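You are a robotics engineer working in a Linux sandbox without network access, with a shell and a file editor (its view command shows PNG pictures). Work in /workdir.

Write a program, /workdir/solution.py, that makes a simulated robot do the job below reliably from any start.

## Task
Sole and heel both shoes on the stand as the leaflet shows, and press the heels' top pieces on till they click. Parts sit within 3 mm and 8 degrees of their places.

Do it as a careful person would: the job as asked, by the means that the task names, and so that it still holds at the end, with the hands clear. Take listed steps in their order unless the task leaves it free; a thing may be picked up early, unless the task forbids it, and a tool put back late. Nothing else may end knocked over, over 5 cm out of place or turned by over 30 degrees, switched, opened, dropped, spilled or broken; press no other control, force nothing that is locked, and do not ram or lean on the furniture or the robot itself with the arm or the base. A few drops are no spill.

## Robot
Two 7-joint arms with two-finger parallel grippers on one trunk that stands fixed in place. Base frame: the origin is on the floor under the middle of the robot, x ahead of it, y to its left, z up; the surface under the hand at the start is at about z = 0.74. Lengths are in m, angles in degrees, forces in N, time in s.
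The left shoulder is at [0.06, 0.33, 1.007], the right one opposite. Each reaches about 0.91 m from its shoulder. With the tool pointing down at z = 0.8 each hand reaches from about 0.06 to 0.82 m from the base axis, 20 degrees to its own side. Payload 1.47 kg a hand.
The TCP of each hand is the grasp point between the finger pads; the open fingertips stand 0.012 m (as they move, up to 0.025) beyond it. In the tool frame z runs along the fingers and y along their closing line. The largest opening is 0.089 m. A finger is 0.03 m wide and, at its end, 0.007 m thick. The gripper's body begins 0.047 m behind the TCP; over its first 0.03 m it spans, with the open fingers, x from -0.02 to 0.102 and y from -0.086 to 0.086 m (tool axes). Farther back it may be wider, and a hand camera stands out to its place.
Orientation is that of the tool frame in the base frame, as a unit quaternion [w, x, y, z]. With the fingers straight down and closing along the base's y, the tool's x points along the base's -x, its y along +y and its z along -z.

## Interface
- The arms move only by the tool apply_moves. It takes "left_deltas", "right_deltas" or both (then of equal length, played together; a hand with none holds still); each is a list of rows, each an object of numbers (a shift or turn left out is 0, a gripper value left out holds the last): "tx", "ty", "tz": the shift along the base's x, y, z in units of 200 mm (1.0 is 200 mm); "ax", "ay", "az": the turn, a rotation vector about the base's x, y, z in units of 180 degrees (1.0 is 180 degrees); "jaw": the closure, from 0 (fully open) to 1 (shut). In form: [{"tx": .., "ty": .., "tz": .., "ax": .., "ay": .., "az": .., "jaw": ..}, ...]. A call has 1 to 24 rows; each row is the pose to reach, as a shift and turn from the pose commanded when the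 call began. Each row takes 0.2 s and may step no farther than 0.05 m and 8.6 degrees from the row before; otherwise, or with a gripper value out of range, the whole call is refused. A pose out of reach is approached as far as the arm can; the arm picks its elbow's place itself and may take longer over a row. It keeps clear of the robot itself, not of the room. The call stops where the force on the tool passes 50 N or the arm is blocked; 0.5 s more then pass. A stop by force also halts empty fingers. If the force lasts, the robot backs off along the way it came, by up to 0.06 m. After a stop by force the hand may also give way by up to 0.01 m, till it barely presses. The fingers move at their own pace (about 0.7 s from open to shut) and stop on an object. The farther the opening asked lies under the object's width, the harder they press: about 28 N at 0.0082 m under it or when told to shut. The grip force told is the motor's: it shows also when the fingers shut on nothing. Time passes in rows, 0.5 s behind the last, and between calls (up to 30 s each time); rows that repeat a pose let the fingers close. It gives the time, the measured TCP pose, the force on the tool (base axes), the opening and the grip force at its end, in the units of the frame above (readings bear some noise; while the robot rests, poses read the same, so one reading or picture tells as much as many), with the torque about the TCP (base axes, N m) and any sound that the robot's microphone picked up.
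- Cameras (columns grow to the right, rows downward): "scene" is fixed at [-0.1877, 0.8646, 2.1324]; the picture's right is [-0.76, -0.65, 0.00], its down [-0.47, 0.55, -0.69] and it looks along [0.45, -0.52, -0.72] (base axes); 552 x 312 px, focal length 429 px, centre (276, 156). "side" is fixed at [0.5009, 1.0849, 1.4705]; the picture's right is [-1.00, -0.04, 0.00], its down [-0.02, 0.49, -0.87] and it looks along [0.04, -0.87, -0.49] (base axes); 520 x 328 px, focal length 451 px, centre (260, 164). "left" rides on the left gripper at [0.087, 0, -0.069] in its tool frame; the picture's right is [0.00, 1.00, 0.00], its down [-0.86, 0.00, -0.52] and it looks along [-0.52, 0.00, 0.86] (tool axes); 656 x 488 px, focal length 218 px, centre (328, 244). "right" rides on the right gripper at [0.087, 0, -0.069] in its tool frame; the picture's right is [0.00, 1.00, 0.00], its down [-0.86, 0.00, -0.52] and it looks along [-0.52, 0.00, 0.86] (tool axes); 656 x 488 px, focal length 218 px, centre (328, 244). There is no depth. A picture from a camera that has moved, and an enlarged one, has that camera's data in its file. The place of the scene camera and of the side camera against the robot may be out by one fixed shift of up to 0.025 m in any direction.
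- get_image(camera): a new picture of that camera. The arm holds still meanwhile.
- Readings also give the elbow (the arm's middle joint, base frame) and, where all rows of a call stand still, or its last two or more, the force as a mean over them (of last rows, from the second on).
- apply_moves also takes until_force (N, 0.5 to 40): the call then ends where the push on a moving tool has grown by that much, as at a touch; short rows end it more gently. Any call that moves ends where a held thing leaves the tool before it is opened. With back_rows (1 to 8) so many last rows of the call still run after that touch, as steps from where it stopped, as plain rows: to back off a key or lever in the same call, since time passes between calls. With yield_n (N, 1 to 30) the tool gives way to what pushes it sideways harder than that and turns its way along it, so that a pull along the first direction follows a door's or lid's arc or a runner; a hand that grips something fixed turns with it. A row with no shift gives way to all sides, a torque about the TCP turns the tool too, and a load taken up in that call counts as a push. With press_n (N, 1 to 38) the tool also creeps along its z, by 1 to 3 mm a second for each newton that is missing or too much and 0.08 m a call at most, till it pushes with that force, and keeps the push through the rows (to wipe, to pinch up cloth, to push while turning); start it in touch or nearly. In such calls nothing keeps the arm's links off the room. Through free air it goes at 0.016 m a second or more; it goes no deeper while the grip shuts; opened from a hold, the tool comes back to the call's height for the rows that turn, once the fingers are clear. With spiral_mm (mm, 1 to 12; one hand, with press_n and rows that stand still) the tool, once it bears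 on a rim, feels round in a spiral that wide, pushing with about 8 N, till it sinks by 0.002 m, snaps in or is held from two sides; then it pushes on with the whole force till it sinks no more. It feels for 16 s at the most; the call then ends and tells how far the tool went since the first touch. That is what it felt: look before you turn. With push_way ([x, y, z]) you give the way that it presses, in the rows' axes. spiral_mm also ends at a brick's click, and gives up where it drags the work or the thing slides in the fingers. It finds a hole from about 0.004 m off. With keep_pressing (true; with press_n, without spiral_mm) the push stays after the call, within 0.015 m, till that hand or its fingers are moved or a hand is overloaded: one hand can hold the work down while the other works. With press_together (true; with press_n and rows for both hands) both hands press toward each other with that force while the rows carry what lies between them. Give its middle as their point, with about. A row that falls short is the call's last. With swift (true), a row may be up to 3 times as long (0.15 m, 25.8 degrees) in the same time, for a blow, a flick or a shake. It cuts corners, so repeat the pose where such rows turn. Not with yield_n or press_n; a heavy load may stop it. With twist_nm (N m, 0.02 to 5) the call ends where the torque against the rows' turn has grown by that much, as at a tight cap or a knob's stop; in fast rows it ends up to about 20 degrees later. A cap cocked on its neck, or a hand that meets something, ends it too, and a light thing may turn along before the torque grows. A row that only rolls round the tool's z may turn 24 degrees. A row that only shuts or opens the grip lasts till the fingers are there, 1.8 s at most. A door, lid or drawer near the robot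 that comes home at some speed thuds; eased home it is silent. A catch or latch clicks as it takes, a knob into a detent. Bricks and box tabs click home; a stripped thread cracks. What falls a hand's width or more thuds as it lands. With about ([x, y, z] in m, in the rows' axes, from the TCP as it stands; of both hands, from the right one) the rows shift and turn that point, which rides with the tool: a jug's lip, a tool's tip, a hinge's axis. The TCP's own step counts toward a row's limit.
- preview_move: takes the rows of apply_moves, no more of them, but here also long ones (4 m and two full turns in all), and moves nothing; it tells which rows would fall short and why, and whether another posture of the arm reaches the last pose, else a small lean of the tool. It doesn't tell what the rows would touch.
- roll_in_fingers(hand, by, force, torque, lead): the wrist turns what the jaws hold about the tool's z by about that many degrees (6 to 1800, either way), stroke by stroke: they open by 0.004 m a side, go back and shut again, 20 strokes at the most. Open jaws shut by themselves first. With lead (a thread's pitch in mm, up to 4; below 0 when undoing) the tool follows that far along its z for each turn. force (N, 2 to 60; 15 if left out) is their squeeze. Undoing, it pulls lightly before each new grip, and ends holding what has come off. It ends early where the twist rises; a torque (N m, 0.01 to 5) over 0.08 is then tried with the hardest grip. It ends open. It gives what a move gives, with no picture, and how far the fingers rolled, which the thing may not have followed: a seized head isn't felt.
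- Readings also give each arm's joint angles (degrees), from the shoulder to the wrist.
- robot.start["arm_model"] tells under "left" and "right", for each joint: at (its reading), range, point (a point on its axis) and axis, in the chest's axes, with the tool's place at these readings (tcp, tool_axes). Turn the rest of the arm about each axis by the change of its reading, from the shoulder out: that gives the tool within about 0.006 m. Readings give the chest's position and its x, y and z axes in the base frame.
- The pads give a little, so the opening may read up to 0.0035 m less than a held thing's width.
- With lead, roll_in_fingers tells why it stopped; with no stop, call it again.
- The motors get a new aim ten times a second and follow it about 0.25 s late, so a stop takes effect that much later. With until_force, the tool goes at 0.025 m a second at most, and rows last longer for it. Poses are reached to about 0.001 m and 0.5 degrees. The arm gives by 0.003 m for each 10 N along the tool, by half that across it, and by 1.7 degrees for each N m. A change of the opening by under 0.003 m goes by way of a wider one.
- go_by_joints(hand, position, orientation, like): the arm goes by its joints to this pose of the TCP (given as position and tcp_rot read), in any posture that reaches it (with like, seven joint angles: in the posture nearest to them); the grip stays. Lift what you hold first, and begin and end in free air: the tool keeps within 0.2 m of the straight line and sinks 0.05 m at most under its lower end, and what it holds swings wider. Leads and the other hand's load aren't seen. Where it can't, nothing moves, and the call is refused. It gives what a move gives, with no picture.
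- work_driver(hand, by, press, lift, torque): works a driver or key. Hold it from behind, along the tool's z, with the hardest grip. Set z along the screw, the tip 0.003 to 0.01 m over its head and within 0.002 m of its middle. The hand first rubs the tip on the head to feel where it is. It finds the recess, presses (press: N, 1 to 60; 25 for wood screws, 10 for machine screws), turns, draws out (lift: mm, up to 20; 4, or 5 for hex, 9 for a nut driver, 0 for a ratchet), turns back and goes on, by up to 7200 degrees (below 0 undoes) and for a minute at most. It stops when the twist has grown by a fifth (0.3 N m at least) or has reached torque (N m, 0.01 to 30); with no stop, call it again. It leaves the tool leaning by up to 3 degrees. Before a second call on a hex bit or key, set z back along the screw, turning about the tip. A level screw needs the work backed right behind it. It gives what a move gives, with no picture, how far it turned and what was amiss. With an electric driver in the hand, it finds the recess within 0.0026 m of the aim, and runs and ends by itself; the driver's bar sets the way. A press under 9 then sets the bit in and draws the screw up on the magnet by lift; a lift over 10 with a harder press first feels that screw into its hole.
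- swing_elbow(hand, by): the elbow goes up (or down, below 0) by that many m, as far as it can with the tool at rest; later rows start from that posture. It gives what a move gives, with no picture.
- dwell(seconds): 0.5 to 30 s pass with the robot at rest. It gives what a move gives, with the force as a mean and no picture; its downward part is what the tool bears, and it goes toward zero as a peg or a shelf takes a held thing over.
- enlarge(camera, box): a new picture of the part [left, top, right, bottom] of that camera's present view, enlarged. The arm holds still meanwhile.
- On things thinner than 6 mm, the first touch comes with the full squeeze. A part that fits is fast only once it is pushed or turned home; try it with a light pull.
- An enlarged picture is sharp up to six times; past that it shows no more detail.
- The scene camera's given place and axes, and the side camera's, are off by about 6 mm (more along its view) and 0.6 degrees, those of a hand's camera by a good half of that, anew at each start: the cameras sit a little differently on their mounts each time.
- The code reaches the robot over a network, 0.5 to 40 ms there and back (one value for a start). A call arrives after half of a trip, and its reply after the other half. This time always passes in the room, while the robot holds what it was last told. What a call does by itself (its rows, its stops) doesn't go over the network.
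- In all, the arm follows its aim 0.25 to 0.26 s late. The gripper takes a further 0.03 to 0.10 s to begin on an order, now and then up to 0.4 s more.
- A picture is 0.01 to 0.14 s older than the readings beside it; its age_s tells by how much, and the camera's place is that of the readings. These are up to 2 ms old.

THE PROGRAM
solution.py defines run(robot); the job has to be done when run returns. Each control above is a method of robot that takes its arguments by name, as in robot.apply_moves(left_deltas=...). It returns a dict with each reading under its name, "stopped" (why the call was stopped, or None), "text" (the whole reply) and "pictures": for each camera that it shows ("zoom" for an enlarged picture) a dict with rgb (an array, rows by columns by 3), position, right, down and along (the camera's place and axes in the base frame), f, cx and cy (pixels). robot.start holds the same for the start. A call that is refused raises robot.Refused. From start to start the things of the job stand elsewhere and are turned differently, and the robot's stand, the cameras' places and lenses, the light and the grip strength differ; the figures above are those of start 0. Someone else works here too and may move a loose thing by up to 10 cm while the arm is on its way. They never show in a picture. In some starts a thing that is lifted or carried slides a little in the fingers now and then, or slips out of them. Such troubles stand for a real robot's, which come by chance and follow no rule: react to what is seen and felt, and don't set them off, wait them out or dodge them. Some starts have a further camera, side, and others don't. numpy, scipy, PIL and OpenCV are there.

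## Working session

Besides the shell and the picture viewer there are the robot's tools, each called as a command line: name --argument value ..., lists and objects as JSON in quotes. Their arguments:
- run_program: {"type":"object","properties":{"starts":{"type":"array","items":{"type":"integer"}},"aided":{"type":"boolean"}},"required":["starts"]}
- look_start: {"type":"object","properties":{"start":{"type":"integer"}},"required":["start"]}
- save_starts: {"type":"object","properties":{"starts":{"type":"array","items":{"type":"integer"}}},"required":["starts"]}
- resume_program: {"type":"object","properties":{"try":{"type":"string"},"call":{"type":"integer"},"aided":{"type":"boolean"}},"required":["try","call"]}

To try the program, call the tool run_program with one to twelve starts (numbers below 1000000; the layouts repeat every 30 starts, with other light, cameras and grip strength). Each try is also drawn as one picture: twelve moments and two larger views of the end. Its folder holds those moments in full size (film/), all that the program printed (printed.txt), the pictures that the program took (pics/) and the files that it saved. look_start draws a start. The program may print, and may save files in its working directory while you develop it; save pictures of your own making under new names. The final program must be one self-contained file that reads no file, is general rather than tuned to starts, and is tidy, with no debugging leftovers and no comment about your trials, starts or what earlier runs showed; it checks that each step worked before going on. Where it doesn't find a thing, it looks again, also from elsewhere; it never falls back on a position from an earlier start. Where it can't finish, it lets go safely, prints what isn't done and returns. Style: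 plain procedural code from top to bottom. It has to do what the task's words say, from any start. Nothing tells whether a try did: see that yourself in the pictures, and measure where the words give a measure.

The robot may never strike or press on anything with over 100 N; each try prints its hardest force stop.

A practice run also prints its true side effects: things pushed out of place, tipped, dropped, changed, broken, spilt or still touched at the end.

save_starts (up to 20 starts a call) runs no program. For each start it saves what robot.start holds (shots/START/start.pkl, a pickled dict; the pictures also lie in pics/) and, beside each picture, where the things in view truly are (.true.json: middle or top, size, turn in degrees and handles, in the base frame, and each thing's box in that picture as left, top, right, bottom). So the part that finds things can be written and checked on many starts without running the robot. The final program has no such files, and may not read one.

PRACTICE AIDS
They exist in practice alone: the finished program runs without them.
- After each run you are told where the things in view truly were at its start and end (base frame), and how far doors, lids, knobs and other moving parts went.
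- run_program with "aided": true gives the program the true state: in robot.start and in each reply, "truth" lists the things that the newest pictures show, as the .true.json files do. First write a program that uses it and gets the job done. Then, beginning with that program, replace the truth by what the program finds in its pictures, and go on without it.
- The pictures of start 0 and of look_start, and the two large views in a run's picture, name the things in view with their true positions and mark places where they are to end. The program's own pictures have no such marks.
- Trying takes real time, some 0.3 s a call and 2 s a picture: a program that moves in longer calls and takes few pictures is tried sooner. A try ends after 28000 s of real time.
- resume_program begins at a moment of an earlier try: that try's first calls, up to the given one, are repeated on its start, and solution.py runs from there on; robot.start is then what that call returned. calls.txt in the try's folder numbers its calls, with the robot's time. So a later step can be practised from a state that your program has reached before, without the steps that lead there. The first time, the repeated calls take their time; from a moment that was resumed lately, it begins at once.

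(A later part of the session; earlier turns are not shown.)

```bash
cd /workdir && wc -l src/*.py && cat mk.sh && cat src/a_vision.py
```

```text
  421 src/a_vision.py
  634 src/b_robot.py
   15 src/x_flip.py
   35 src/x_test.py
   91 src/z_dev.py
 1196 total
cd /workdir; cat src/a_vision.py src/b_robot.py src/z_dev.py $3 | sed "s/__DROP__/${1:-0}/; s/__PARTS__/${2:-STEPS}/" > solution.py; python3 -c "import ast;ast.parse(open('solution.py').read())"
"""Sole and heel two shoes: shank, cork filler, outsole, four heel lifts and a top piece on each.

Each hand works on the shoe and the tray of its own side. Things are found by fitting their
outlines to the hand camera's pictures. Poses are 4 x 4 matrices; lengths are in m, angles in
degrees. A thing's frame lies in its top face, with x toward the toe and z up.
"""
import itertools

import cv2
import numpy as np
from scipy.interpolate import CubicSpline
from scipy.spatial import cKDTree
from scipy.spatial.transform import Rotation

MM = 0.001
HANDS = ("left", "right")
STEPS = ("shank", "cork filler", "outsole", "cream lift", "brown lift", "orange lift", "red lift",
         "top piece")

# The right shoe in mm, from the middle between its heel pins; the left one is its mirror image.
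SOLE = [(-36.8, 0.0), (-34.6, -11.4), (-25.2, -23.1), (-13.0, -28.9), (1.0, -30.9), (21.0, -29.5),
        (43.0, -26.4), (63.0, -24.7), (81.0, -27.8), (98.9, -34.1), (117.0, -40.7), (135.0, -44.3),
        (151.0, -42.6), (169.3, -36.7), (187.9, -26.6), (200.7, -15.9), (205.9, -7.9), (207.0, -1.2),
        (204.3, 6.3), (195.5, 15.9), (179.6, 26.9), (161.2, 35.9), (143.0, 41.6), (125.0, 43.7),
        (106.9, 41.7), (84.9, 37.7), (60.9, 33.9), (35.0, 32.2), (9.0, 31.6), (-11.0, 29.2),
        (-25.2, 23.1), (-34.3, 12.0)]
PINS = [(-12.0, 0.0), (12.0, 0.0)]
PEGS = [(45.0, 4.0), (99.0, 4.0)]
HOLE_RADIUS = 3.1
PIN_HEIGHT = 0.050
PEG_HEIGHT = 0.007
RECESS_DEPTH = 0.006
TREAD_PITCH = 0.008
SHOE_HEIGHT = 0.131
SHOE_SPACING = 0.12
TABLE_Z = 0.74
# From the middle between the heels: the side wall, the leaflet's foot and its left end, and the
# bare patch of table on which a part can be laid down.
WALL_Y = -0.508
LEAFLET_X, LEAFLET_END = 0.24, 0.07
FREE_X = -0.24

FULL_OPENING = 0.089
EASY_STRETCH, FULL_STRETCH = 0.62, 0.645
# How far the fingertips reach below a part's top face.
GRIP_DEPTHS = {"shank": 0.0055, "cork filler": 0.007, "outsole": 0.0075}
# Other grips than the one a part is fitted with, as x (mm) and yaw in its frame.
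SPARE_GRIPS = {"shank": [(22, 0), (-22, 0)], "cork filler": [(-10, 0), (12, 0), (20, -65)],
               "outsole": [(-45, 0), (20, 0)]}
HEEL_GRIPS = [(-5, 90), (-6, 49), (-6, -49)]
# Places to look from: x, and the distance from the shoe toward the hand's own side.
SHOE_LOOKOUTS = ((0.56, 0.15), (0.58, 0.03), (0.52, 0.09))
PART_LOOKOUTS = ((0.60, 0.27), (0.66, 0.22), (0.56, 0.12), (0.68, 0.10), (0.40, 0.02))
# Views of the shoe that calibrate a camera: the tool's x and height over the shoe, its yaw and lean.
CALIBRATION_VIEWS = ((-0.04, 0.19, 0, 20), (0.0, 0.11, 50, 15), (-0.02, 0.10, 0, 3), (0.0, 0.11, -50, 15),
                     (0.05, 0.09, 0, 15), (0.125, 0.07, 0, 20))

# Colours of the top faces as log(red / green), log(blue / green), and their usual brightness.
COLOURS = {"shoe": (0.45, -0.58, 0.0), "shank": (-0.27, 0.36, -0.3), "cork filler": (0.32, -0.66, 0.1),
           "outsole": (0.10, -0.03, -0.7), "cream lift": (0.09, -0.28, 0.5),
           "brown lift": (0.38, -0.20, -0.6), "orange lift": (0.58, -0.85, 0.1),
           "red lift": (0.90, -0.08, -0.4), "top piece": (0.03, -0.02, -0.8)}


# ---------------------------------------------------------------- poses

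def pose(position=(0, 0, 0), yaw=0.0, pitch=0.0, roll=0.0):
    matrix = np.eye(4)
    matrix[:3, :3] = Rotation.from_euler("ZYX", [yaw, pitch, roll], degrees=True).as_matrix()
    matrix[:3, 3] = position
    return matrix


def nudged(matrix, change):
    """The pose shifted by change[:3] and turned by change[3:] (radians), both in its own axes."""
    step = np.eye(4)
    step[:3, :3] = Rotation.from_rotvec(change[3:]).as_matrix()
    step[:3, 3] = change[:3]
    return matrix @ step


def difference(first, second):
    """The change that nudged() needs to get from the first pose to the second."""
    step = np.linalg.inv(first) @ second
    return np.r_[step[:3, 3], Rotation.from_matrix(step[:3, :3]).as_rotvec()]


def shifted(matrix, x=0.0, y=0.0, z=0.0):
    return pose((x, y, z)) @ matrix


def carry(matrix, points):
    return points @ matrix[:3, :3].T + matrix[:3, 3]


def yaw_of(matrix):
    return np.degrees(np.arctan2(matrix[1, 0], matrix[0, 0]))


def wrapped(angle):
    return (angle + 180) % 360 - 180


def slope_of(matrix):
    return np.degrees(np.arccos(np.clip(matrix[2, 2], -1, 1)))


# ---------------------------------------------------------------- shapes

def arc(x, y, radius, start, end):
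    angles = np.radians(np.linspace(start, end, 60))
    return np.c_[x + radius * np.cos(angles), y + radius * np.sin(angles)]


def walk(polygon, step):
    """Evenly spaced points round an anticlockwise polygon, with outward normals; corners left out."""
    ring = np.vstack([polygon, polygon[:1]])
    length = np.r_[0, np.cumsum(np.linalg.norm(np.diff(ring, axis=0), axis=1))]
    places = np.linspace(0, length[-1], int(length[-1] / step), endpoint=False)
    before, points, after = (np.c_[tuple(np.interp((places + d) % length[-1], length, c) for c in ring.T)]
                             for d in (-0.8, 0, 0.8))
    chord = after - before
    span = np.linalg.norm(chord, axis=1)
    smooth = span > 1.58
    return points[smooth], (np.c_[chord[:, 1], -chord[:, 0]] / span[:, None])[smooth]


def sole_outline(inset=0.0, rear=-np.inf):
    """The sole's outline, drawn in by inset and cut off square at x = rear."""
    knots = np.array(SOLE + SOLE[:1])
    length = np.r_[0, np.cumsum(np.linalg.norm(np.diff(knots, axis=0), axis=1))]
    rim = CubicSpline(length, knots, bc_type="periodic")(np.arange(0, length[-1], 0.2))
    points, normals = walk(rim, 0.2)
    points = points - inset * normals
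    return points[(cKDTree(rim).query(points)[0] > inset - 0.02) & (points[:, 0] >= rear)]


def heel_outline(layer):
    radius, rear = 30.0 - 1.25 * layer, -35.4 + 1.75 * layer
    return np.vstack([[(27.0, -radius), (27.0, radius)], arc(rear + radius, 0, radius, 90, 270)])


def shank_outline():
    return np.vstack([arc(104.5, 5, 6.5, 0, 90), arc(39.5, 5, 6.5, 90, 180),
                      arc(39.5, 3, 6.5, 180, 270), arc(104.5, 3, 6.5, 270, 360)])


def make_shape(name, hand, outline, openings, grip, top, thickness):
    """A flat thing. Its frame lies at the grip (x, y, yaw), which is seated at the height top (all mm)."""
    mirror = -1 if hand == "left" else 1
    seat = pose(np.array([grip[0], mirror * grip[1], top]) * MM, mirror * grip[2])

    def local(points, origin=grip[:2]):
        return np.c_[(points - origin) * (1, mirror), np.zeros(len(points))] @ seat[:3, :3]

    def within(polygon, points):
        ring = polygon.astype(np.float32)
        return np.array([cv2.pointPolygonTest(ring, (float(x), float(y)), True) for x, y in points])

    step = 3.0 if np.ptp(outline[:, 0]) > 100 else 1.5
    loops = [walk(outline, step)]
    for opening in openings:
        points, normals = walk(opening, min(step, np.ptp(opening[:, 0]) / 4))
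        loops.append((points, -normals))
    grid = np.mgrid[-40:210:step * 2, -45:45:step * 1.5].reshape(2, -1).T
    grid = grid[within(outline, grid) > 2.5]
    for opening in openings:
        grid = grid[within(opening, grid) < -2.5]
    rim, grips = local(loops[0][0]) * MM, []
    for x, yaw in [(0, 0)] + SPARE_GRIPS.get(name, HEEL_GRIPS):
        frame = pose((x * MM, 0, 0), mirror * yaw)
        points = carry(np.linalg.inv(frame), rim)
        across = points[np.abs(points[:, 0]) < 0.015, 1]
        grips.append((frame @ pose((0, (across.max() + across.min()) / 2, 0)), np.ptp(across)))
    return {"name": name, "rim": rim, "thickness": thickness * MM, "grips": grips, "upside_down": False,
            "points": local(np.vstack([loop[0] for loop in loops])) * MM,
            "normals": local(np.vstack([loop[1] for loop in loops]), 0),
            "face": local(grid) * MM, "seat": seat}


def make_shapes(hand):
    def holes(centres):
        return [arc(x, y, HOLE_RADIUS, 0, 354) for x, y in centres]

    table = [("shoe", sole_outline(), [sole_outline(14.65, 30.2)], (0, 0, 0), 0, 6),
             ("shank", shank_outline(), holes(PEGS), (72, 4, 0), 0, 6),
             ("cork filler", sole_outline(15.85, 114.2), [], (134, -0.7, -12), 0, 6),
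             ("outsole", sole_outline(), holes(PINS + PEGS), (52, 3.6, 4), 8, 8),
             ("top piece", heel_outline(4), [], (2, 0, 0), 54, 9)]
    table += [(name, heel_outline(layer), holes(PINS), (2, 0, 0), 17 + 9 * layer, 9)
              for layer, name in enumerate(STEPS[3:7])]
    shapes = {row[0]: make_shape(row[0], hand, *row[1:]) for row in table}
    for row in table[2:5]:
        mirrored = make_shape(row[0], HANDS[hand == "left"], *row[1:])
        shapes[row[0]]["underside"] = dict(mirrored, upside_down=True)
    return shapes


# ---------------------------------------------------------------- pictures

def fingertip_reach(opening):
    """How far the fingertips stand beyond the TCP; they swing forward as they close."""
    return np.sqrt(0.055 ** 2 - (opening / 2 - 0.009) ** 2) - 0.030


def camera_of(picture):
    camera = np.eye(4)
    axes = np.column_stack([picture["right"], picture["down"], picture["along"]])
    camera[:3, :3] = Rotation.from_matrix(axes).as_matrix()
    camera[:3, 3] = picture["position"]
    return camera


def make_view(picture, camera_on_tool, opening):
    camera = camera_of(picture)
    return {"image": cv2.GaussianBlur(np.asarray(picture["rgb"], np.float32), (0, 0), 0.8),
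            "camera": camera, "f": picture["f"], "centre": np.array([picture["cx"], picture["cy"]]) - 0.5,
            "tool": camera @ np.linalg.inv(camera_on_tool), "opening": opening}


def project(view, mount, points):
    """Pixels and depths of points, for a camera that sits off its given place by mount."""
    seen = carry(np.linalg.inv(nudged(view["camera"], mount)), points)
    depth = np.maximum(seen[..., 2], 1e-3)
    return view["centre"] + view["f"] * seen[..., :2] / depth[..., None], depth


def in_sight(view, mount, points):
    """Which points are in the picture and not hidden by the hand's own fingers or body."""
    pixels, _ = project(view, mount, points)
    clear = ((pixels > 4) & (pixels < np.array(view["image"].shape[1::-1]) - 5)).all(-1)
    to_tool = np.linalg.inv(view["tool"])
    eye = (to_tool @ nudged(view["camera"], mount))[:3, 3]
    rays = carry(to_tool, points) - eye + 1e-12
    half, tip = view["opening"] / 2, fingertip_reach(view["opening"])
    boxes = [((-0.04, -0.09, -0.10), (0.04, 0.09, -0.050))]
    for side in (1, -1):
        boxes += [((-0.016, side * (half - MM), tip - 0.045), (0.016, side * (half + 0.011), tip + MM)),
                  ((-0.016, side * (half - MM), -0.06), (0.016, side * (half + 0.035), tip - 0.035))]
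    for corner, opposite in boxes:
        first, second = (corner - eye) / rays, (opposite - eye) / rays
        enter, leave = np.minimum(first, second).max(-1), np.maximum(first, second).min(-1)
        clear &= (enter > leave) | (enter > 1) | (leave < 0)
    return clear


def sample(image, pixels):
    pixels = np.atleast_3d(pixels.T).T.astype(np.float32)
    return cv2.remap(image, pixels[..., 0], pixels[..., 1], cv2.INTER_LINEAR, borderMode=cv2.BORDER_REPLICATE)


def tint(rgb):
    """log(red / green), log(blue / green) and log(brightness)."""
    logs = np.log(rgb + 8.0)
    return np.stack([logs[..., 0] - logs[..., 1], logs[..., 2] - logs[..., 1],
                     np.log(rgb.mean(-1) + 8.0) - np.log(110.0)], -1)


def face_tints(view, mount, shape, placed):
    """The points of the top face that are in sight, and their tints."""
    points = shape["face"][in_sight(view, mount, carry(placed, shape["face"]))]
    if len(points) < 5:
        return None, None
    return points, tint(sample(view["image"], project(view, mount, carry(placed, points))[0])).reshape(-1, 3)


def colour_misfit(tints, name):
    """About 1 at the limit of what light and camera can make of this thing's colour."""
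    return np.linalg.norm((tints - COLOURS[name]) / (0.22, 0.28, 0.9), axis=-1)


def shows_tread(view, mount, placed):
    """Whether the top piece shows the stripes of its tread rather than its plain underside."""
    points = np.mgrid[-20:20:0.5, -10:11:20, 0:1].reshape(3, -1).T * MM
    brightness = tint(sample(view["image"], project(view, mount, carry(placed, points))[0]))[..., 2].ravel()
    return abs(np.mean((brightness - brightness.mean()) * np.exp(2j * np.pi * points[:, 0] / TREAD_PITCH))) > 0.025


# ---------------------------------------------------------------- fitting outlines

def find_edges(view, mount, shape, placed, reach):
    """Looks across the outline, as far as reach, for the edge of the thing's top face.

    Gives the outline's points that are in sight, the edge's pixel and normal at each of them,
    the metres per pixel there, and a weight that is 0 where no edge was seen.
    """
    face, tints = face_tints(view, mount, shape, placed)
    shown = in_sight(view, mount, carry(placed, shape["points"]))
    if face is None or shown.sum() < 10:
        return None
    points, normals = shape["points"][shown], shape["normals"][shown]
    pixels, depth = project(view, mount, carry(placed, points))
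    ahead, outward = (project(view, mount, carry(placed, points + 1e-4 * way))[0] - pixels
                      for way in (np.cross((0, 0, 1), normals), normals))
    ahead /= np.linalg.norm(ahead, axis=1)[:, None] + 1e-12
    across = np.c_[ahead[:, 1], -ahead[:, 0]]
    across *= np.sign((across * outward).sum(1))[:, None]
    scale = depth / view["f"]
    span = np.maximum(reach / scale, 2.0)
    step = max(0.5, np.median(span) / 25)
    inset = int(np.ceil(max(2.5, 1.5 * view["f"] / 218, 2 * step) / step))
    count = int(np.median(span) * 1.2 / step) + inset + 2
    offsets = np.arange(-count, count + 1) * step
    lines = pixels[:, None] + offsets[None, :, None] * across[:, None]
    image = view["image"] if step < 1 else cv2.GaussianBlur(view["image"], (0, 0), 0.7 * step)
    profile = sum(sample(image, lines + d * ahead[:, None]) for d in (-1.5, 0, 1.5)) / 3
    change = np.linalg.norm(np.gradient(profile, axis=1), axis=2)
    behind, beyond = np.roll(profile, inset, axis=1), np.roll(profile, -inset, axis=1)
    contrast = np.linalg.norm(np.log((behind + 15) / (beyond + 15)), axis=2)
    usual = np.median(tints, axis=0)
    unlike = tint(behind) - usual
    # Shadows cross the face, so the brightness may also be that of the face nearby.
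    nearby = tints[cKDTree(face).query(points)[1], 2:] - usual[2]
    unlike[..., 2] -= np.clip(unlike[..., 2], np.minimum(nearby, 0), np.maximum(nearby, 0))
    alike = np.exp(-0.5 * ((unlike / (0.14, 0.18, 0.35)) ** 2).sum(2))
    steepest = cv2.dilate(change, np.ones((1, 2 * inset + 1)))
    merit = np.minimum(contrast / 0.3, 1) * (change / (steepest + 1e-6)) ** 2 * alike
    merit *= (change >= np.roll(change, 1, axis=1)) & (change > np.roll(change, -1, axis=1))
    merit[:, :inset] = merit[:, -inset:] = 0
    merit *= np.abs(offsets) < 1.2 * span[:, None]
    best = (merit * np.exp(-(offsets / span[:, None]) ** 2)).argmax(1).clip(1, 2 * count - 1)
    rows = np.arange(len(best))
    low, peak, high = (change[rows, best + d] for d in (-1, 0, 1))
    fine = np.clip(0.5 * (high - low) / np.maximum(2 * peak - low - high, 1e-6), -0.5, 0.5)
    weight = np.where(merit[rows, best] > 0.15, merit[rows, best], 0)
    # A side wall seen as a thin strip blurs into the edge.
    foot = project(view, mount, carry(placed, points - (0, 0, shape["thickness"])))[0]
    wall = ((foot - pixels) * across).sum(1).clip(0)
    strip = np.where(wall < 2 * inset * step, wall, 0)
    weight *= np.where(wall > strip, 0.5, 1 / (1 + (strip * scale / (0.3 * MM)) ** 2))
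    return points, pixels + (offsets[best] + fine * step - 0.3 * strip)[:, None] * across, across, scale, weight


def misses(view, mount, placed, edges):
    points, found, across, scale, _ = edges
    return ((project(view, mount, carry(placed, points))[0] - found) * across).sum(1) * scale


def fit(views, mount, shape, placed, reaches, leeway=(20, 20, 20, 10, 10, 30), calibrate=False):
    """Moves the pose, and with calibrate the camera's mount too, till the outline meets the edges.

    leeway is how far the first pose may be off (mm, degrees). Gives the pose, the mount and, for
    each view, the share of the outline in sight that lies on an edge.
    """
    first = placed
    units = np.tile(np.repeat([MM, np.radians(1)], 3), 2)
    sigma = np.r_[leeway, 4, 4, 4, 0.5, 0.5, 0.5] * units
    free = 12 if calibrate else 6
    for reach in reaches:
        seen = [(view, find_edges(view, mount, shape, placed, reach * MM)) for view in views]
        seen = [(view, edges) for view, edges in seen if edges is not None]
        if not seen:
            break
        weight = np.concatenate([edges[4] for _, edges in seen])
        noise = max(0.15, reach / 4) * MM

        def errors(change):
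            return np.concatenate([misses(view, mount + change[6:], nudged(placed, change[:6]), edges)
                                   for view, edges in seen])

        start = errors(np.zeros(12))
        slopes = np.column_stack([(errors(1e-5 * unit) - start) / 1e-5 for unit in np.eye(12)[:free]])
        drift, change = np.r_[difference(first, placed), mount][:free], np.zeros(12)
        for _ in range(6):
            trust = weight / (1 + ((start + slopes @ change[:free]) / noise) ** 2) / (2 * noise) ** 2
            change[:free] = -np.linalg.solve((slopes.T * trust) @ slopes + np.diag(sigma[:free] ** -2),
                                             (slopes.T * trust) @ start + drift / sigma[:free] ** 2)
        placed, mount = nudged(placed, change[:6]), mount + change[6:]
    return placed, mount, [agreement(view, mount, shape, placed) for view in views]


def agreement(view, mount, shape, placed):
    edges = find_edges(view, mount, shape, placed, MM)
    if edges is None or len(edges[0]) < 0.35 * len(shape["points"]):
        return 0.0
    near = np.abs(misses(view, mount, placed, edges)) < np.maximum(0.4 * MM, 0.7 * edges[3])
    return float(np.mean(near & (edges[4] > 0)))


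def candidates(view, mount, shape, height, centre, radius):
    """The likeliest level poses of the thing at this height, from its colour and outline."""
    cell = max(1.5 * MM, radius / 170)
    extent = np.abs(shape["rim"]).max() * 1.1
    ticks = np.arange(-radius - extent, radius + extent, cell)
    ground = np.dstack(np.meshgrid(centre[0] + ticks, centre[1] + ticks) + (np.full((len(ticks),) * 2, height),))
    clear = in_sight(view, mount, ground)
    pixels, depth = project(view, mount, ground)
    blur = max(0.4 * cell * view["f"] / np.median(depth[clear]), 0.3) if clear.any() else 1
    plan = sample(cv2.GaussianBlur(view["image"], (0, 0), blur), pixels)
    match = np.exp(-colour_misfit(tint(plan), shape["name"]) ** 4).astype(np.float32) * clear
    logs = cv2.GaussianBlur(np.log(plan + 15), (0, 0), 0.8)
    along_y, along_x = np.gradient(logs, axis=(0, 1))
    edge = [np.linalg.norm(along_x * np.cos(a) + along_y * np.sin(a), axis=2) for a in np.arange(12) * np.pi / 12]
    strongest = np.max(edge, axis=0)
    edge = np.array([cv2.dilate(np.minimum(e / 0.15, 1) * (e / (strongest + 1e-6)) ** 6 * clear, np.ones((2, 2)))
                     for e in edge])
    probe = 13 if shape["name"] == "shoe" else 5
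    allowed = (cv2.blur(match, (probe, probe)) > 0.4) & (np.abs(ticks) < radius) & (np.abs(ticks) < radius)[:, None]
    rows, columns = np.nonzero(allowed[::2, ::2])
    if not len(rows):
        return []
    spots = (rows * len(ticks) + columns) * 2
    every = max(1, len(shape["rim"]) // 60)
    rim, normals = shape["rim"][::every], shape["normals"][:len(shape["rim"]):every]
    face = shape["face"][::max(1, len(shape["face"]) // 30)]
    yaws = np.arange(-180, 180, 3 if extent > 0.1 else 6)
    scores = []
    for yaw in yaws:
        turn = pose(yaw=yaw)
        ways = carry(turn, normals)
        layer = np.round(np.arctan2(ways[:, 1], ways[:, 0]) / np.pi * 12).astype(int) % 12
        on_rim, on_face = (np.round(carry(turn, p)[:, :2] / cell).astype(int) @ (1, len(ticks)) for p in (rim, face))
        scores.append(edge.ravel()[spots[:, None] + on_rim + layer * match.size].mean(1)
                      * match.ravel()[spots[:, None] + on_face].mean(1))
    scores, places, found = np.array(scores), ground.reshape(-1, 3)[spots], []
    while len(found) < 4 and scores.max() > 0.2:
        turn, spot = np.unravel_index(scores.argmax(), scores.shape)
        found.append((pose(places[spot], yaws[turn]), scores.max()))
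        similar = np.abs(wrapped(yaws - yaws[turn])) < 30
        scores[np.ix_(similar, np.linalg.norm(places - places[spot], axis=1) < 0.015)] = 0
    return found
```

```bash
cd /workdir && cat src/b_robot.py | head -450
```

```text
# ---------------------------------------------------------------- moving

def command(arm, control, **arguments):
    try:
        reply = getattr(arm["robot"], control)(**arguments)
    except arm["robot"].Refused:
        return {"stopped": "refused"}
    arm["reading"].update(reply)
    arm["clicked"] |= "snap" in str(reply.get("heard")) or "click" in str(reply.get("heard"))
    return reply


def play(arm, rows, **options):
    return command(arm, "apply_moves", **{arm["hand"] + "_deltas": rows}, **options)


def read(arm, name):
    return arm["reading"][arm["hand"] + "_" + name]


def tool_of(arm):
    w, x, y, z = read(arm, "tcp_rot")
    tool = pose(read(arm, "position"))
    tool[:3, :3] = Rotation.from_quat([x, y, z, w]).as_matrix()
    return tool


def stand_of(arm):
    """The pose of the middle between the two heels, at the height of the table."""
    return arm["shoe"] @ pose((0, -arm["side"] * SHOE_SPACING / 2, -SHOE_HEIGHT))


def pointing(position, yaw=0.0, lean=0.0):
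    """The tool pointing down with its camera ahead; lean swings the fingertips forward."""
    return pose(position, yaw, -lean, 180)


def backed(tool, distance):
    """The tool's pose just clear of a grip, and drawn back along its fingers by this distance."""
    return shifted(tool, z=0.012) @ pose((0, 0, -distance))


def stretch(arm, tool):
    """The distance from the shoulder to the wrist at this pose of the tool."""
    wrist = tool[:3, 3] - 0.247 * tool[:3, 2] - arm["shoulder"]
    along = wrist @ tool[:3, 2]
    return np.hypot(along, np.sqrt(wrist @ wrist - along ** 2) - 0.076)


def within_reach(arm, tool):
    while stretch(arm, tool) > EASY_STRETCH:
        way = arm["shoulder"][:2] - tool[:2, 3]
        tool = shifted(tool, *(0.004 * way / np.linalg.norm(way)))
    return tool


def clearance(arm, tool, opening):
    """How far the hand keeps from the wall, the leaflet and the shoes, and its body from the trays."""
    half = opening / 2
    corners = np.array([(x, half + 0.008, z) for z in (fingertip_reach(opening), -0.015) for x in (-0.015, 0.015)]
                       + [(x, half + 0.0415, z) for x in (-0.02, 0.02) for z in (-0.045, -0.08)]
                       + [(x, 0.055, z) for x in (-0.04, 0.04) for z in (-0.09, -0.15)]
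                       + [(0.10, 0.018, -0.058), (0.12, 0.018, -0.09), (-0.06, 0.025, -0.085)]
                       + [(0.07 * np.cos(a), 0.07 * np.sin(a), -0.25) for a in np.linspace(0, np.pi, 5)])
    x, y, z = carry(np.linalg.inv(stand_of(arm)) @ tool, np.stack([corners, corners * (1, -1, 1)])).T
    slant = np.radians(30)
    leaflet = np.maximum((LEAFLET_X - x) * np.cos(slant) + z * np.sin(slant), y - LEAFLET_END)
    length, flank = np.array(SOLE[:18]).T * MM
    beside = np.abs(y) - SHOE_SPACING / 2 - np.maximum(-np.interp(x, length, flank), 0.034)
    shoes = np.max([beside, length[0] - 0.005 - x, x - length[-1], z - SHOE_HEIGHT - PIN_HEIGHT, 0.035 - z], axis=0)
    return min(leaflet.min(), y.min() - WALL_Y, z[4:].min() - 0.023), shoes.min()


def jaw_for(opening):
    return float(np.clip(1 - opening / FULL_OPENING, 0, 1))


def row_for(shift, turn=(0, 0, 0)):
    return dict(zip(("tx", "ty", "tz", "ax", "ay", "az"), np.r_[np.divide(shift, 0.2), np.divide(turn, 180)].tolist()))


def move(arm, goal, opening=None, speed=0.15, rest=1, force=None):
    """One straight move, then rest rows of standing still; with force it ends at a touch.

    Rows count from the commanded pose, which arm["aim"] follows. Gives why it was stopped, or None.
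    """
    start = arm["aim"]
    shift = goal[:3, 3] - start[:3, 3]
    turn = Rotation.from_matrix(goal[:3, :3] @ start[:3, :3].T).as_rotvec(degrees=True)
    if np.linalg.norm(turn) > 110 or np.linalg.norm(shift) > 0.6:
        middle = pointing(start[:3, 3] + shift / 2, (yaw_of(start) + yaw_of(goal)) / 2, 15)
        return move(arm, middle, opening, speed, 0) or move(arm, goal, opening, speed, rest)
    count = int(min(max(np.linalg.norm(shift) / (0.2 * speed), np.linalg.norm(turn) / 5.5) + 2, 21))
    shares = np.arange(1, count + 1) / count
    shares = np.r_[shares if force else shares ** 2 * (3 - 2 * shares), np.ones(rest)]
    rows = [row_for(share * shift, share * turn) for share in shares]
    if opening is not None:
        rows[0]["jaw"] = jaw_for(opening)
    stopped = play(arm, rows, **({"until_force": force} if force else {}))["stopped"]
    if stopped:
        left = np.clip((goal - tool_of(arm))[:3, 3] @ shift / (shift @ shift + 1e-12), 0, 1)
        goal = nudged(goal, left * difference(goal, start))
    error = difference(goal, tool_of(arm))
    strayed = np.linalg.norm(error[:3]) > 0.004 or np.linalg.norm(error[3:]) > np.radians(2)
    arm["aim"] = nudged(goal, error * (1 if strayed or (stopped and not force) else 0.3))
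    return stopped


def rise(arm, height, opening=None):
    return move(arm, shifted(arm["aim"], z=height), opening, speed=0.05)


def settle(arm, goal, tolerance):
    """Comes down on the goal anew till the tool is this near it along x, y and z (mm), or touches."""
    for attempt in range(5):
        if attempt:
            move(arm, shifted(goal, z=0.004), speed=0.05, rest=0)
        stopped = move(arm, goal, speed=0.012, force=4)
        error = (tool_of(arm) - goal)[:3, 3] / MM
        note("  settle", error, bool(stopped), read(arm, "contact_force"))
        if stopped or (np.abs(error) < tolerance).all():
            break
    return np.linalg.norm(error) < 3


def set_fingers(arm, opening):
    play(arm, [{"jaw": jaw_for(opening)}] * 2)


def travel(arm, goal, opening=None):
    """Goes to the goal by way of a height at which the hand and its load clear the heel pins.

    Fingers close on leaving and open on arriving, so that the hand is at its narrowest on the way.
    """
    start = arm["aim"]
    widening = 0 if opening is None else opening - read(arm, "grip_width")
    if np.abs(difference(start, goal)).max() < 0.005 and abs(widening) < 0.003:
        return None
    height = arm["shoe"][2, 3] + PIN_HEIGHT + 0.055
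    stops = [goal]
    if np.linalg.norm(goal[:2, 3] - start[:2, 3]) > 0.04:
        stops = [within_reach(arm, shifted(end, z=height - end[2, 3])) for end in (start, goal)
                 if end[2, 3] < height - 0.005] + stops
    for stop in stops:
        stopped = move(arm, stop, opening if stop is stops[-1 if widening > 0 else 0] else None,
                       rest=3 if stop is goal else 0)
        if stopped:
            return stopped
    return None


def turn_camera_ahead(arm):
    """Rolls the hand so that its camera is on the far side, where the wrist joint has most room."""
    sense = np.sign(arm["robot"].start["arm_model"][arm["hand"]]["axis"][6][2])
    turn = min(-yaw_of(tool_of(arm)) + np.array([-360, 0, 360]),
               key=lambda angle: abs(read(arm, "joint angles")[6] + sense * angle))
    count = int(abs(turn) / 18) + 1
    play(arm, [row_for((0, 0, 0), (0, 0, turn * (i + 1) / count)) for i in range(count)])
    arm["aim"] = tool_of(arm)


def tuck_elbow(arm):
    """Turns the right arm's elbow inward, so that the forearm stays off the wall."""
    joints = np.array(read(arm, "joint angles"))
    if arm["hand"] == "right" and joints[2] > -15 and abs(joints[1]) < 10:
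        like = joints + (joints[2] + 25) * np.array([1, 0, -1, 0, 0, 0, 0])
        reply = command(arm, "go_by_joints", hand="right", position=read(arm, "position"),
                        orientation=read(arm, "tcp_rot"), like=like.tolist())
        note("tuck", joints, read(arm, "joint angles"), reply["stopped"], difference(arm["aim"], tool_of(arm)) / MM)
        arm["aim"] = tool_of(arm)


def stand_off(arm, spot=PART_LOOKOUTS[0]):
    """Goes to look over the table from one of the lookouts."""
    position = (spot[0], arm["shoe"][1, 3] + spot[1] * arm["side"], arm["shoe"][2, 3] + 0.18)
    travel(arm, within_reach(arm, pointing(position, lean=20)), FULL_OPENING)
    tuck_elbow(arm)


def fingertips_on(arm, spot, opening=0.0):
    """The tool's pose with its fingertips on a spot, leaning no more than its reach asks."""
    for lean in range(0, 36, 5):
        tool = spot @ pointing((0, 0, 0), lean=lean) @ pose((0.015 if lean else 0, 0, -fingertip_reach(opening)))
        if stretch(arm, shifted(tool, z=0.05)) < EASY_STRETCH:
            break
    return tool


def touch(arm, tool, opening=0.0):
    """Lowers the fingertips gently till they meet something within a few mm of this pose."""
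    return (not travel(arm, shifted(tool, z=0.035), opening) and not move(arm, shifted(tool, z=0.007), speed=0.05)
            and bool(move(arm, shifted(tool, z=-0.007), speed=0.005, force=3)))


# ---------------------------------------------------------------- looking

def look(arm, points=None, margin=0.0):
    """A picture from the hand's camera, enlarged round the given points if there are any."""
    hand, whole = arm["hand"], arm["robot"].start["pictures"][arm["hand"]]
    if points is None:
        picture = command(arm, "get_image", camera=hand)["pictures"][hand]
    else:
        size = np.array(whole["rgb"].shape[1::-1])
        view = {"camera": tool_of(arm) @ arm["camera"], "f": whole["f"], "centre": (whole["cx"], whole["cy"])}
        pixels, depth = project(view, arm["mount"], points)
        border = (margin * whole["f"] / depth)[:, None]
        low, high = (pixels - border).min(0).clip(0, size), (pixels + border).max(0).clip(0, size)
        half = size * np.clip(((high - low) / size).max(), 0.2, 0.95) / 2
        middle = np.clip((low + high) / 2, half, size - half)
        box = np.round(np.r_[middle - half, middle + half]).astype(int).tolist()
        picture = command(arm, "enlarge", camera=hand, box=box)["pictures"]["zoom"]
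    return make_view(picture, arm["camera"], read(arm, "grip_width"))


def look_at(arm, shape, placed, margin):
    return look(arm, carry(placed, shape["rim"]), margin)


def best_fit(arm, view, shape, starts, leeway):
    """The best of the fits from these starts, with a near and a far reach; earlier ones are favoured."""
    best = (starts[0], 0.0)
    for start in starts:
        for reaches in ((2, 2, 1.5, 1, 1, 0.7), (5, 4, 3, 2, 1.5, 1, 0.7)):
            placed, _, (share,) = fit([view], arm["mount"], shape, start, reaches, leeway)
            if share > best[1] + 0.02:
                best = (placed, share)
            if best[1] > 0.93:
                return best
    return best


def refine(arm, view, shape, guess):
    """The pose near the guess that fits best, level or tilted, and the share of the outline it explains."""
    level = pose(guess[:3, 3], yaw_of(guess))
    placed, share = best_fit(arm, view, shape, [level], (20, 20, 20, 0.05, 0.05, 30))
    if share < 0.9:
        starts = [guess] + [level @ pose(pitch=a, roll=b) for a, b in ((15, 0), (-15, 0), (0, 15), (0, -15))]
        tilted, tilted_share = best_fit(arm, view, shape, starts, (20, 20, 20, 15, 15, 30))
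        if tilted_share > share + 0.1:
            placed, share = tilted, tilted_share
    _, tints = face_tints(view, arm["mount"], shape, placed)
    coloured = tints is not None and colour_misfit(np.median(tints, axis=0), shape["name"]) < 1.1
    return placed, share if coloured else 0.0


def measure(arm, shape, guess, margin):
    """The exact pose of a part that lies near the guess, or None if the picture doesn't bear it out."""
    placed, share = refine(arm, look_at(arm, shape, guess, margin), shape, guess)
    note("measure", placed, share)
    return placed if share > 0.6 else None


def identify(arm, shape, guess):
    """A closer look at a likely place. Gives the best fit's share, the face that is up and its pose."""
    view, best = look_at(arm, shape, guess, 0.025), (0.0, shape, guess)
    for face in [shape] + [shape[key] for key in shape if key == "underside"]:
        for start, _ in candidates(view, arm["mount"], face, guess[2, 3], guess[:2, 3], 0.02)[:2]:
            if best[0] < 0.9:
                placed, share = refine(arm, view, face, start)
                best = max(best, (share, face, placed), key=lambda item: item[0])
    if shape["name"] == "top piece":
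        best = (best[0], shape if shows_tread(view, arm["mount"], best[2]) else shape["underside"], best[2])
    note("identify", guess, best[0], best[1]["upside_down"], best[2])
    return best


def search(arm, shape, regions):
    """Looks for the thing in regions (height, centre, radius). Gives the face that is up and its pose."""
    view, tried, best = look(arm), [], (0.6, None, None)
    for region in regions:
        for guess, _ in candidates(view, arm["mount"], shape, *region)[:2]:
            spot = carry(guess, shape["rim"]).mean(0)
            if best[0] < 0.7 and all(np.linalg.norm(spot - other) > 0.02 for other in tried):
                tried.append(spot)
                best = max(best, identify(arm, shape, guess), key=lambda item: item[0])
        if best[1] is not None:
            break
    return best[1:]


def find_shoe(arm):
    """Finds this hand's shoe, and the camera's true place on the hand from several views of it."""
    shoe = arm["shapes"]["shoe"]
    for spot in SHOE_LOOKOUTS:
        stand_off(arm, spot)
        _, placed = search(arm, shoe, [(arm["shoe"][2, 3] + z, arm["shoe"][:2, 3], 0.25) for z in (0, 0.02, -0.02)])
        if placed is None:
            continue
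        placed, views = pose(placed[:3, 3], yaw_of(placed)), []
        for x, height, yaw, lean in CALIBRATION_VIEWS:
            move(arm, within_reach(arm, placed @ pointing((x, 0, height), yaw, lean)), rest=3)
            views.append(look_at(arm, shoe, placed, 0.015))
        placed, mount, shares = fit(views, arm["mount"], shoe, placed, (8, 8, 5, 3, 2, 1),
                                    (20, 20, 20, 0.03, 0.03, 30), calibrate=True)
        note("first", placed, np.round(mount[:3] / MM, 2), np.round(np.degrees(mount[3:]), 2), np.round(shares, 2))
        # Pictures leave the height least sure, so it is felt on the floor of the recess.
        tool = fingertips_on(arm, placed @ pose((0.13, 0, -RECESS_DEPTH)))
        if sorted(shares)[1] > 0.55 and touch(arm, tool):
            placed = shifted(placed, z=(tool_of(arm) - tool)[2, 3])
            arm["shoe"], arm["mount"], shares = fit(views, mount, shoe, placed, (2, 1, 1, 0.7),
                                                    (20, 20, 0.01, 0.03, 0.03, 30), calibrate=True)
            note("shoe", arm["shoe"], np.round(arm["mount"][:3] / MM, 2), np.round(np.degrees(arm["mount"][3:]), 2), np.round(shares, 2))
            return True
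    return False


def find_part(arm, shape, lookouts):
    """Looks for a part on this hand's side of the table and on its shoe."""
    x, y, z = arm["shoe"][:3, 3] + (0, 0, shape["thickness"])
    regions = [(z - SHOE_HEIGHT + rest, (x + 0.03, y + 0.25 * arm["side"]), 0.35) for rest in (0.012, 0.0, 0.024)]
    regions += [(z + rest, (x + 0.085, y + 0.07 * arm["side"]), 0.13) for rest in (0.005, 0.025, 0.045)]
    for spot in lookouts:
        stand_off(arm, spot)
        face, placed = search(arm, shape, regions)
        if placed is not None:
            # The shank is the same from both ends.
            return face, placed @ pose(yaw=180 * (shape["name"] == "shank" and abs(yaw_of(placed)) > 90))
    return None, None


# ---------------------------------------------------------------- picking

def tool_on(shape, placed, grip):
    """The tool's pose for a grip (its number, a half turn or none, the lean) on a part at this pose."""
    number, turn, lean = grip
    frame, width = shape["grips"][number]
    frame = placed @ frame
    slant = np.sin(np.radians(lean))
    depth = GRIP_DEPTHS.get(shape["name"], 0.009) + abs(frame[2, 1]) * width / 2
    tips = pointing((0.025 * slant, 0, 0.015 * abs(slant) - depth), lean=lean)
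    return pose(frame[:3, 3], yaw_of(frame) + turn) @ tips @ pose((0, 0, -fingertip_reach(width)))


def opening_for(shape, grip):
    return min(shape["grips"][grip[0]][1] + 0.012, FULL_OPENING)


def stretch_at_seat(arm, shape, grip):
    return stretch(arm, shifted(tool_on(shape, arm["shoe"] @ shape["seat"], grip), z=0.04))


def can_fit(arm, shape, placed, grip):
    """Whether a part that is taken so can go straight to the shoe."""
    return (grip[:2] == (0, 0) and grip[2] >= (20 if shape["name"] == "cork filler" else -10) and grip[2] < 40
            and not shape["upside_down"] and slope_of(placed) < 6 and stretch_at_seat(arm, shape, grip) < FULL_STRETCH)


def choose_grip(arm, shape, placed, failed):
    """The best grip that is within reach and keeps the hand clear of the room, or None."""
    costs = {}
    for grip in itertools.product(range(len(shape["grips"])), (0, 180), range(-30, 52, 2)):
        tool, direct = tool_on(shape, placed, grip), can_fit(arm, shape, placed, grip)
        need = max(stretch(arm, backed(tool, 0.02)), stretch_at_seat(arm, shape, grip) if direct else 0)
        if abs(yaw_of(tool)) > 110 or need > FULL_STRETCH:
            continue
        way = [tool] + [shifted(backed(tool, back), z=z) for back, z in ((0.03, 0), (0.07, 0), (0.07, 0.06))]
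        room, shoes = np.min([clearance(arm, stop, opening_for(shape, grip)) for stop in way], axis=0)
        gap = room if placed[2, 3] > arm["shoe"][2, 3] - 0.01 else min(room, shoes)
        if gap > -0.002:
            costs[grip] = (10 * (not direct) + 12 * failed.count(grip[0]) + 300 * max(need - EASY_STRETCH, 0)
                           + 200 * max(0.015 - gap, 0) + abs(grip[2]) / 20 + abs(yaw_of(tool)) / 90, gap, need)
    if costs:
        note("plan", min(costs, key=costs.get), np.round(min(costs.values()), 3).tolist(), len(costs))
    return min(costs, key=costs.get, default=None)


def is_holding(arm):
    return read(arm, "grip_width") > 0.004 and read(arm, "finger_force") > 5


def pick(arm, shape, placed, grip):
    """Takes up the part that was seen at this pose. Gives where it lay and the tool's pose there."""
    width, opening = shape["grips"][grip[0]][1], opening_for(shape, grip)
    stopped = travel(arm, within_reach(arm, backed(tool_on(shape, placed, grip), 0.068)), opening)
    seen = None if stopped else measure(arm, shape, placed, 0.015)
    if seen is None or np.linalg.norm((seen - placed)[:2, 3]) > 0.02:
        return None, None
    stopped = move(arm, backed(tool_on(shape, seen, grip), 0.02), rest=3)
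    placed = None if stopped else measure(arm, shape, seen, 0.008)
    placed = seen if placed is None else placed
    goal = tool_on(shape, placed, grip)
    if not stopped and not move(arm, backed(goal, 0), speed=0.025, force=4):
        settle(arm, goal, (2, 2, 0.8 if shape["name"] in STEPS[:2] else 1.2))
    # The fingertips may have landed on the table, a rail or a neighbour; it does if they overlap the part.
    if (tool_of(arm) - goal)[2, 3] < GRIP_DEPTHS.get(shape["name"], 0.009) - 0.002:
        play(arm, [{"jaw": jaw_for(gap)} for gap in (width - 0.002, 0, 0)])
    tool = tool_of(arm)
    note("grip", width, read(arm, "grip_width"), read(arm, "finger_force"), read(arm, "contact_force"), (tool - goal)[:3, 3] / MM, read(arm, "joint angles"))
    gripped = abs(read(arm, "grip_width") - width) < (0.0015 if can_fit(arm, shape, placed, grip) else 0.005)
    if not gripped:
        set_fingers(arm, opening)
    rise(arm, 0.012)
    move(arm, within_reach(arm, backed(tool, 0.068)), rest=0)
    return (placed, tool) if gripped else (None, None)


def free_spot(arm):
    return carry(stand_of(arm), np.array([FREE_X, 0.04 * arm["side"], 0]))


def lay_aside(arm, shape, placed, tool):
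    """Lays the held part on the bare table: pointing ahead, or crosswise if it is to be turned over."""
    ends = (90, -90) if shape["upside_down"] else (0,)
    yaw = min((wrapped(yaw_of(tool) - yaw_of(placed) + end) for end in ends), key=abs)
    turn = pose(free_spot(arm), np.clip(yaw, -95, 95) - yaw_of(tool))
    goal = turn @ shifted(tool, *-placed[:3, 3])
    goal = shifted(goal, z=free_spot(arm)[2] - lowest_fingertip(goal, read(arm, "grip_width")))
    travel(arm, shifted(goal, z=0.04))
    if is_holding(arm):
        stopped = move(arm, goal, speed=0.02, force=4)
        note("laid", stopped, (tool_of(arm) - goal)[:3, 3] / MM, goal, read(arm, "joint angles"))
        set_fingers(arm, read(arm, "grip_width") + 0.02)
        rise(arm, 0.03)


def turning_grip(arm, shape, placed):
    """The grip to turn a part over with, if it lies upside down and crosswise on the bare table."""
    if shape["upside_down"] and np.linalg.norm((placed[:3, 3] - free_spot(arm))[:2]) < 0.03:
        for turn in (0, 180):
            if abs(wrapped(yaw_of(placed) + turn + 90 * arm["side"])) < 25:
                return 0, turn, -36
    return None


def turn_over(arm):
    """Swings the held part past upright, low over the table, and lets it topple onto its other face."""
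    goal = pointing(free_spot(arm) + (0, 0, 0.048), -90 * arm["side"], 76)
    if not move(arm, shifted(goal, z=0.06)):
        stopped = move(arm, goal, speed=0.025, force=4)
        note("over", stopped, tool_of(arm), read(arm, "joint angles"), read(arm, "elbow"), read(arm, "contact_force"))
        set_fingers(arm, FULL_OPENING)
        move(arm, backed(arm["aim"], 0.05), speed=0.05)
    move(arm, pointing(arm["aim"][:3, 3] + (0, 0, 0.12), yaw_of(goal), 20))


# ---------------------------------------------------------------- placing

def lowest_fingertip(tool, opening):
    reach = fingertip_reach(opening)
    return carry(tool, np.array([(x, y * opening, reach) for x in (-0.015, 0.015) for y in (-0.5, 0.5)]))[:, 2].min()


def see_in_hand(arm, shape, held):
    """Measures how the part sits in the fingers. Gives None if it isn't seen there."""
    tool = tool_of(arm)
    view = look_at(arm, shape, tool @ held, 0.015)
    starts = [tool @ pose((x, 0, z), pitch=pitch) @ held
              for x, z in ((0, 0), (-0.008, 0), (0.008, 0), (0, 0.006)) for pitch in (0, -12, 12)]
```

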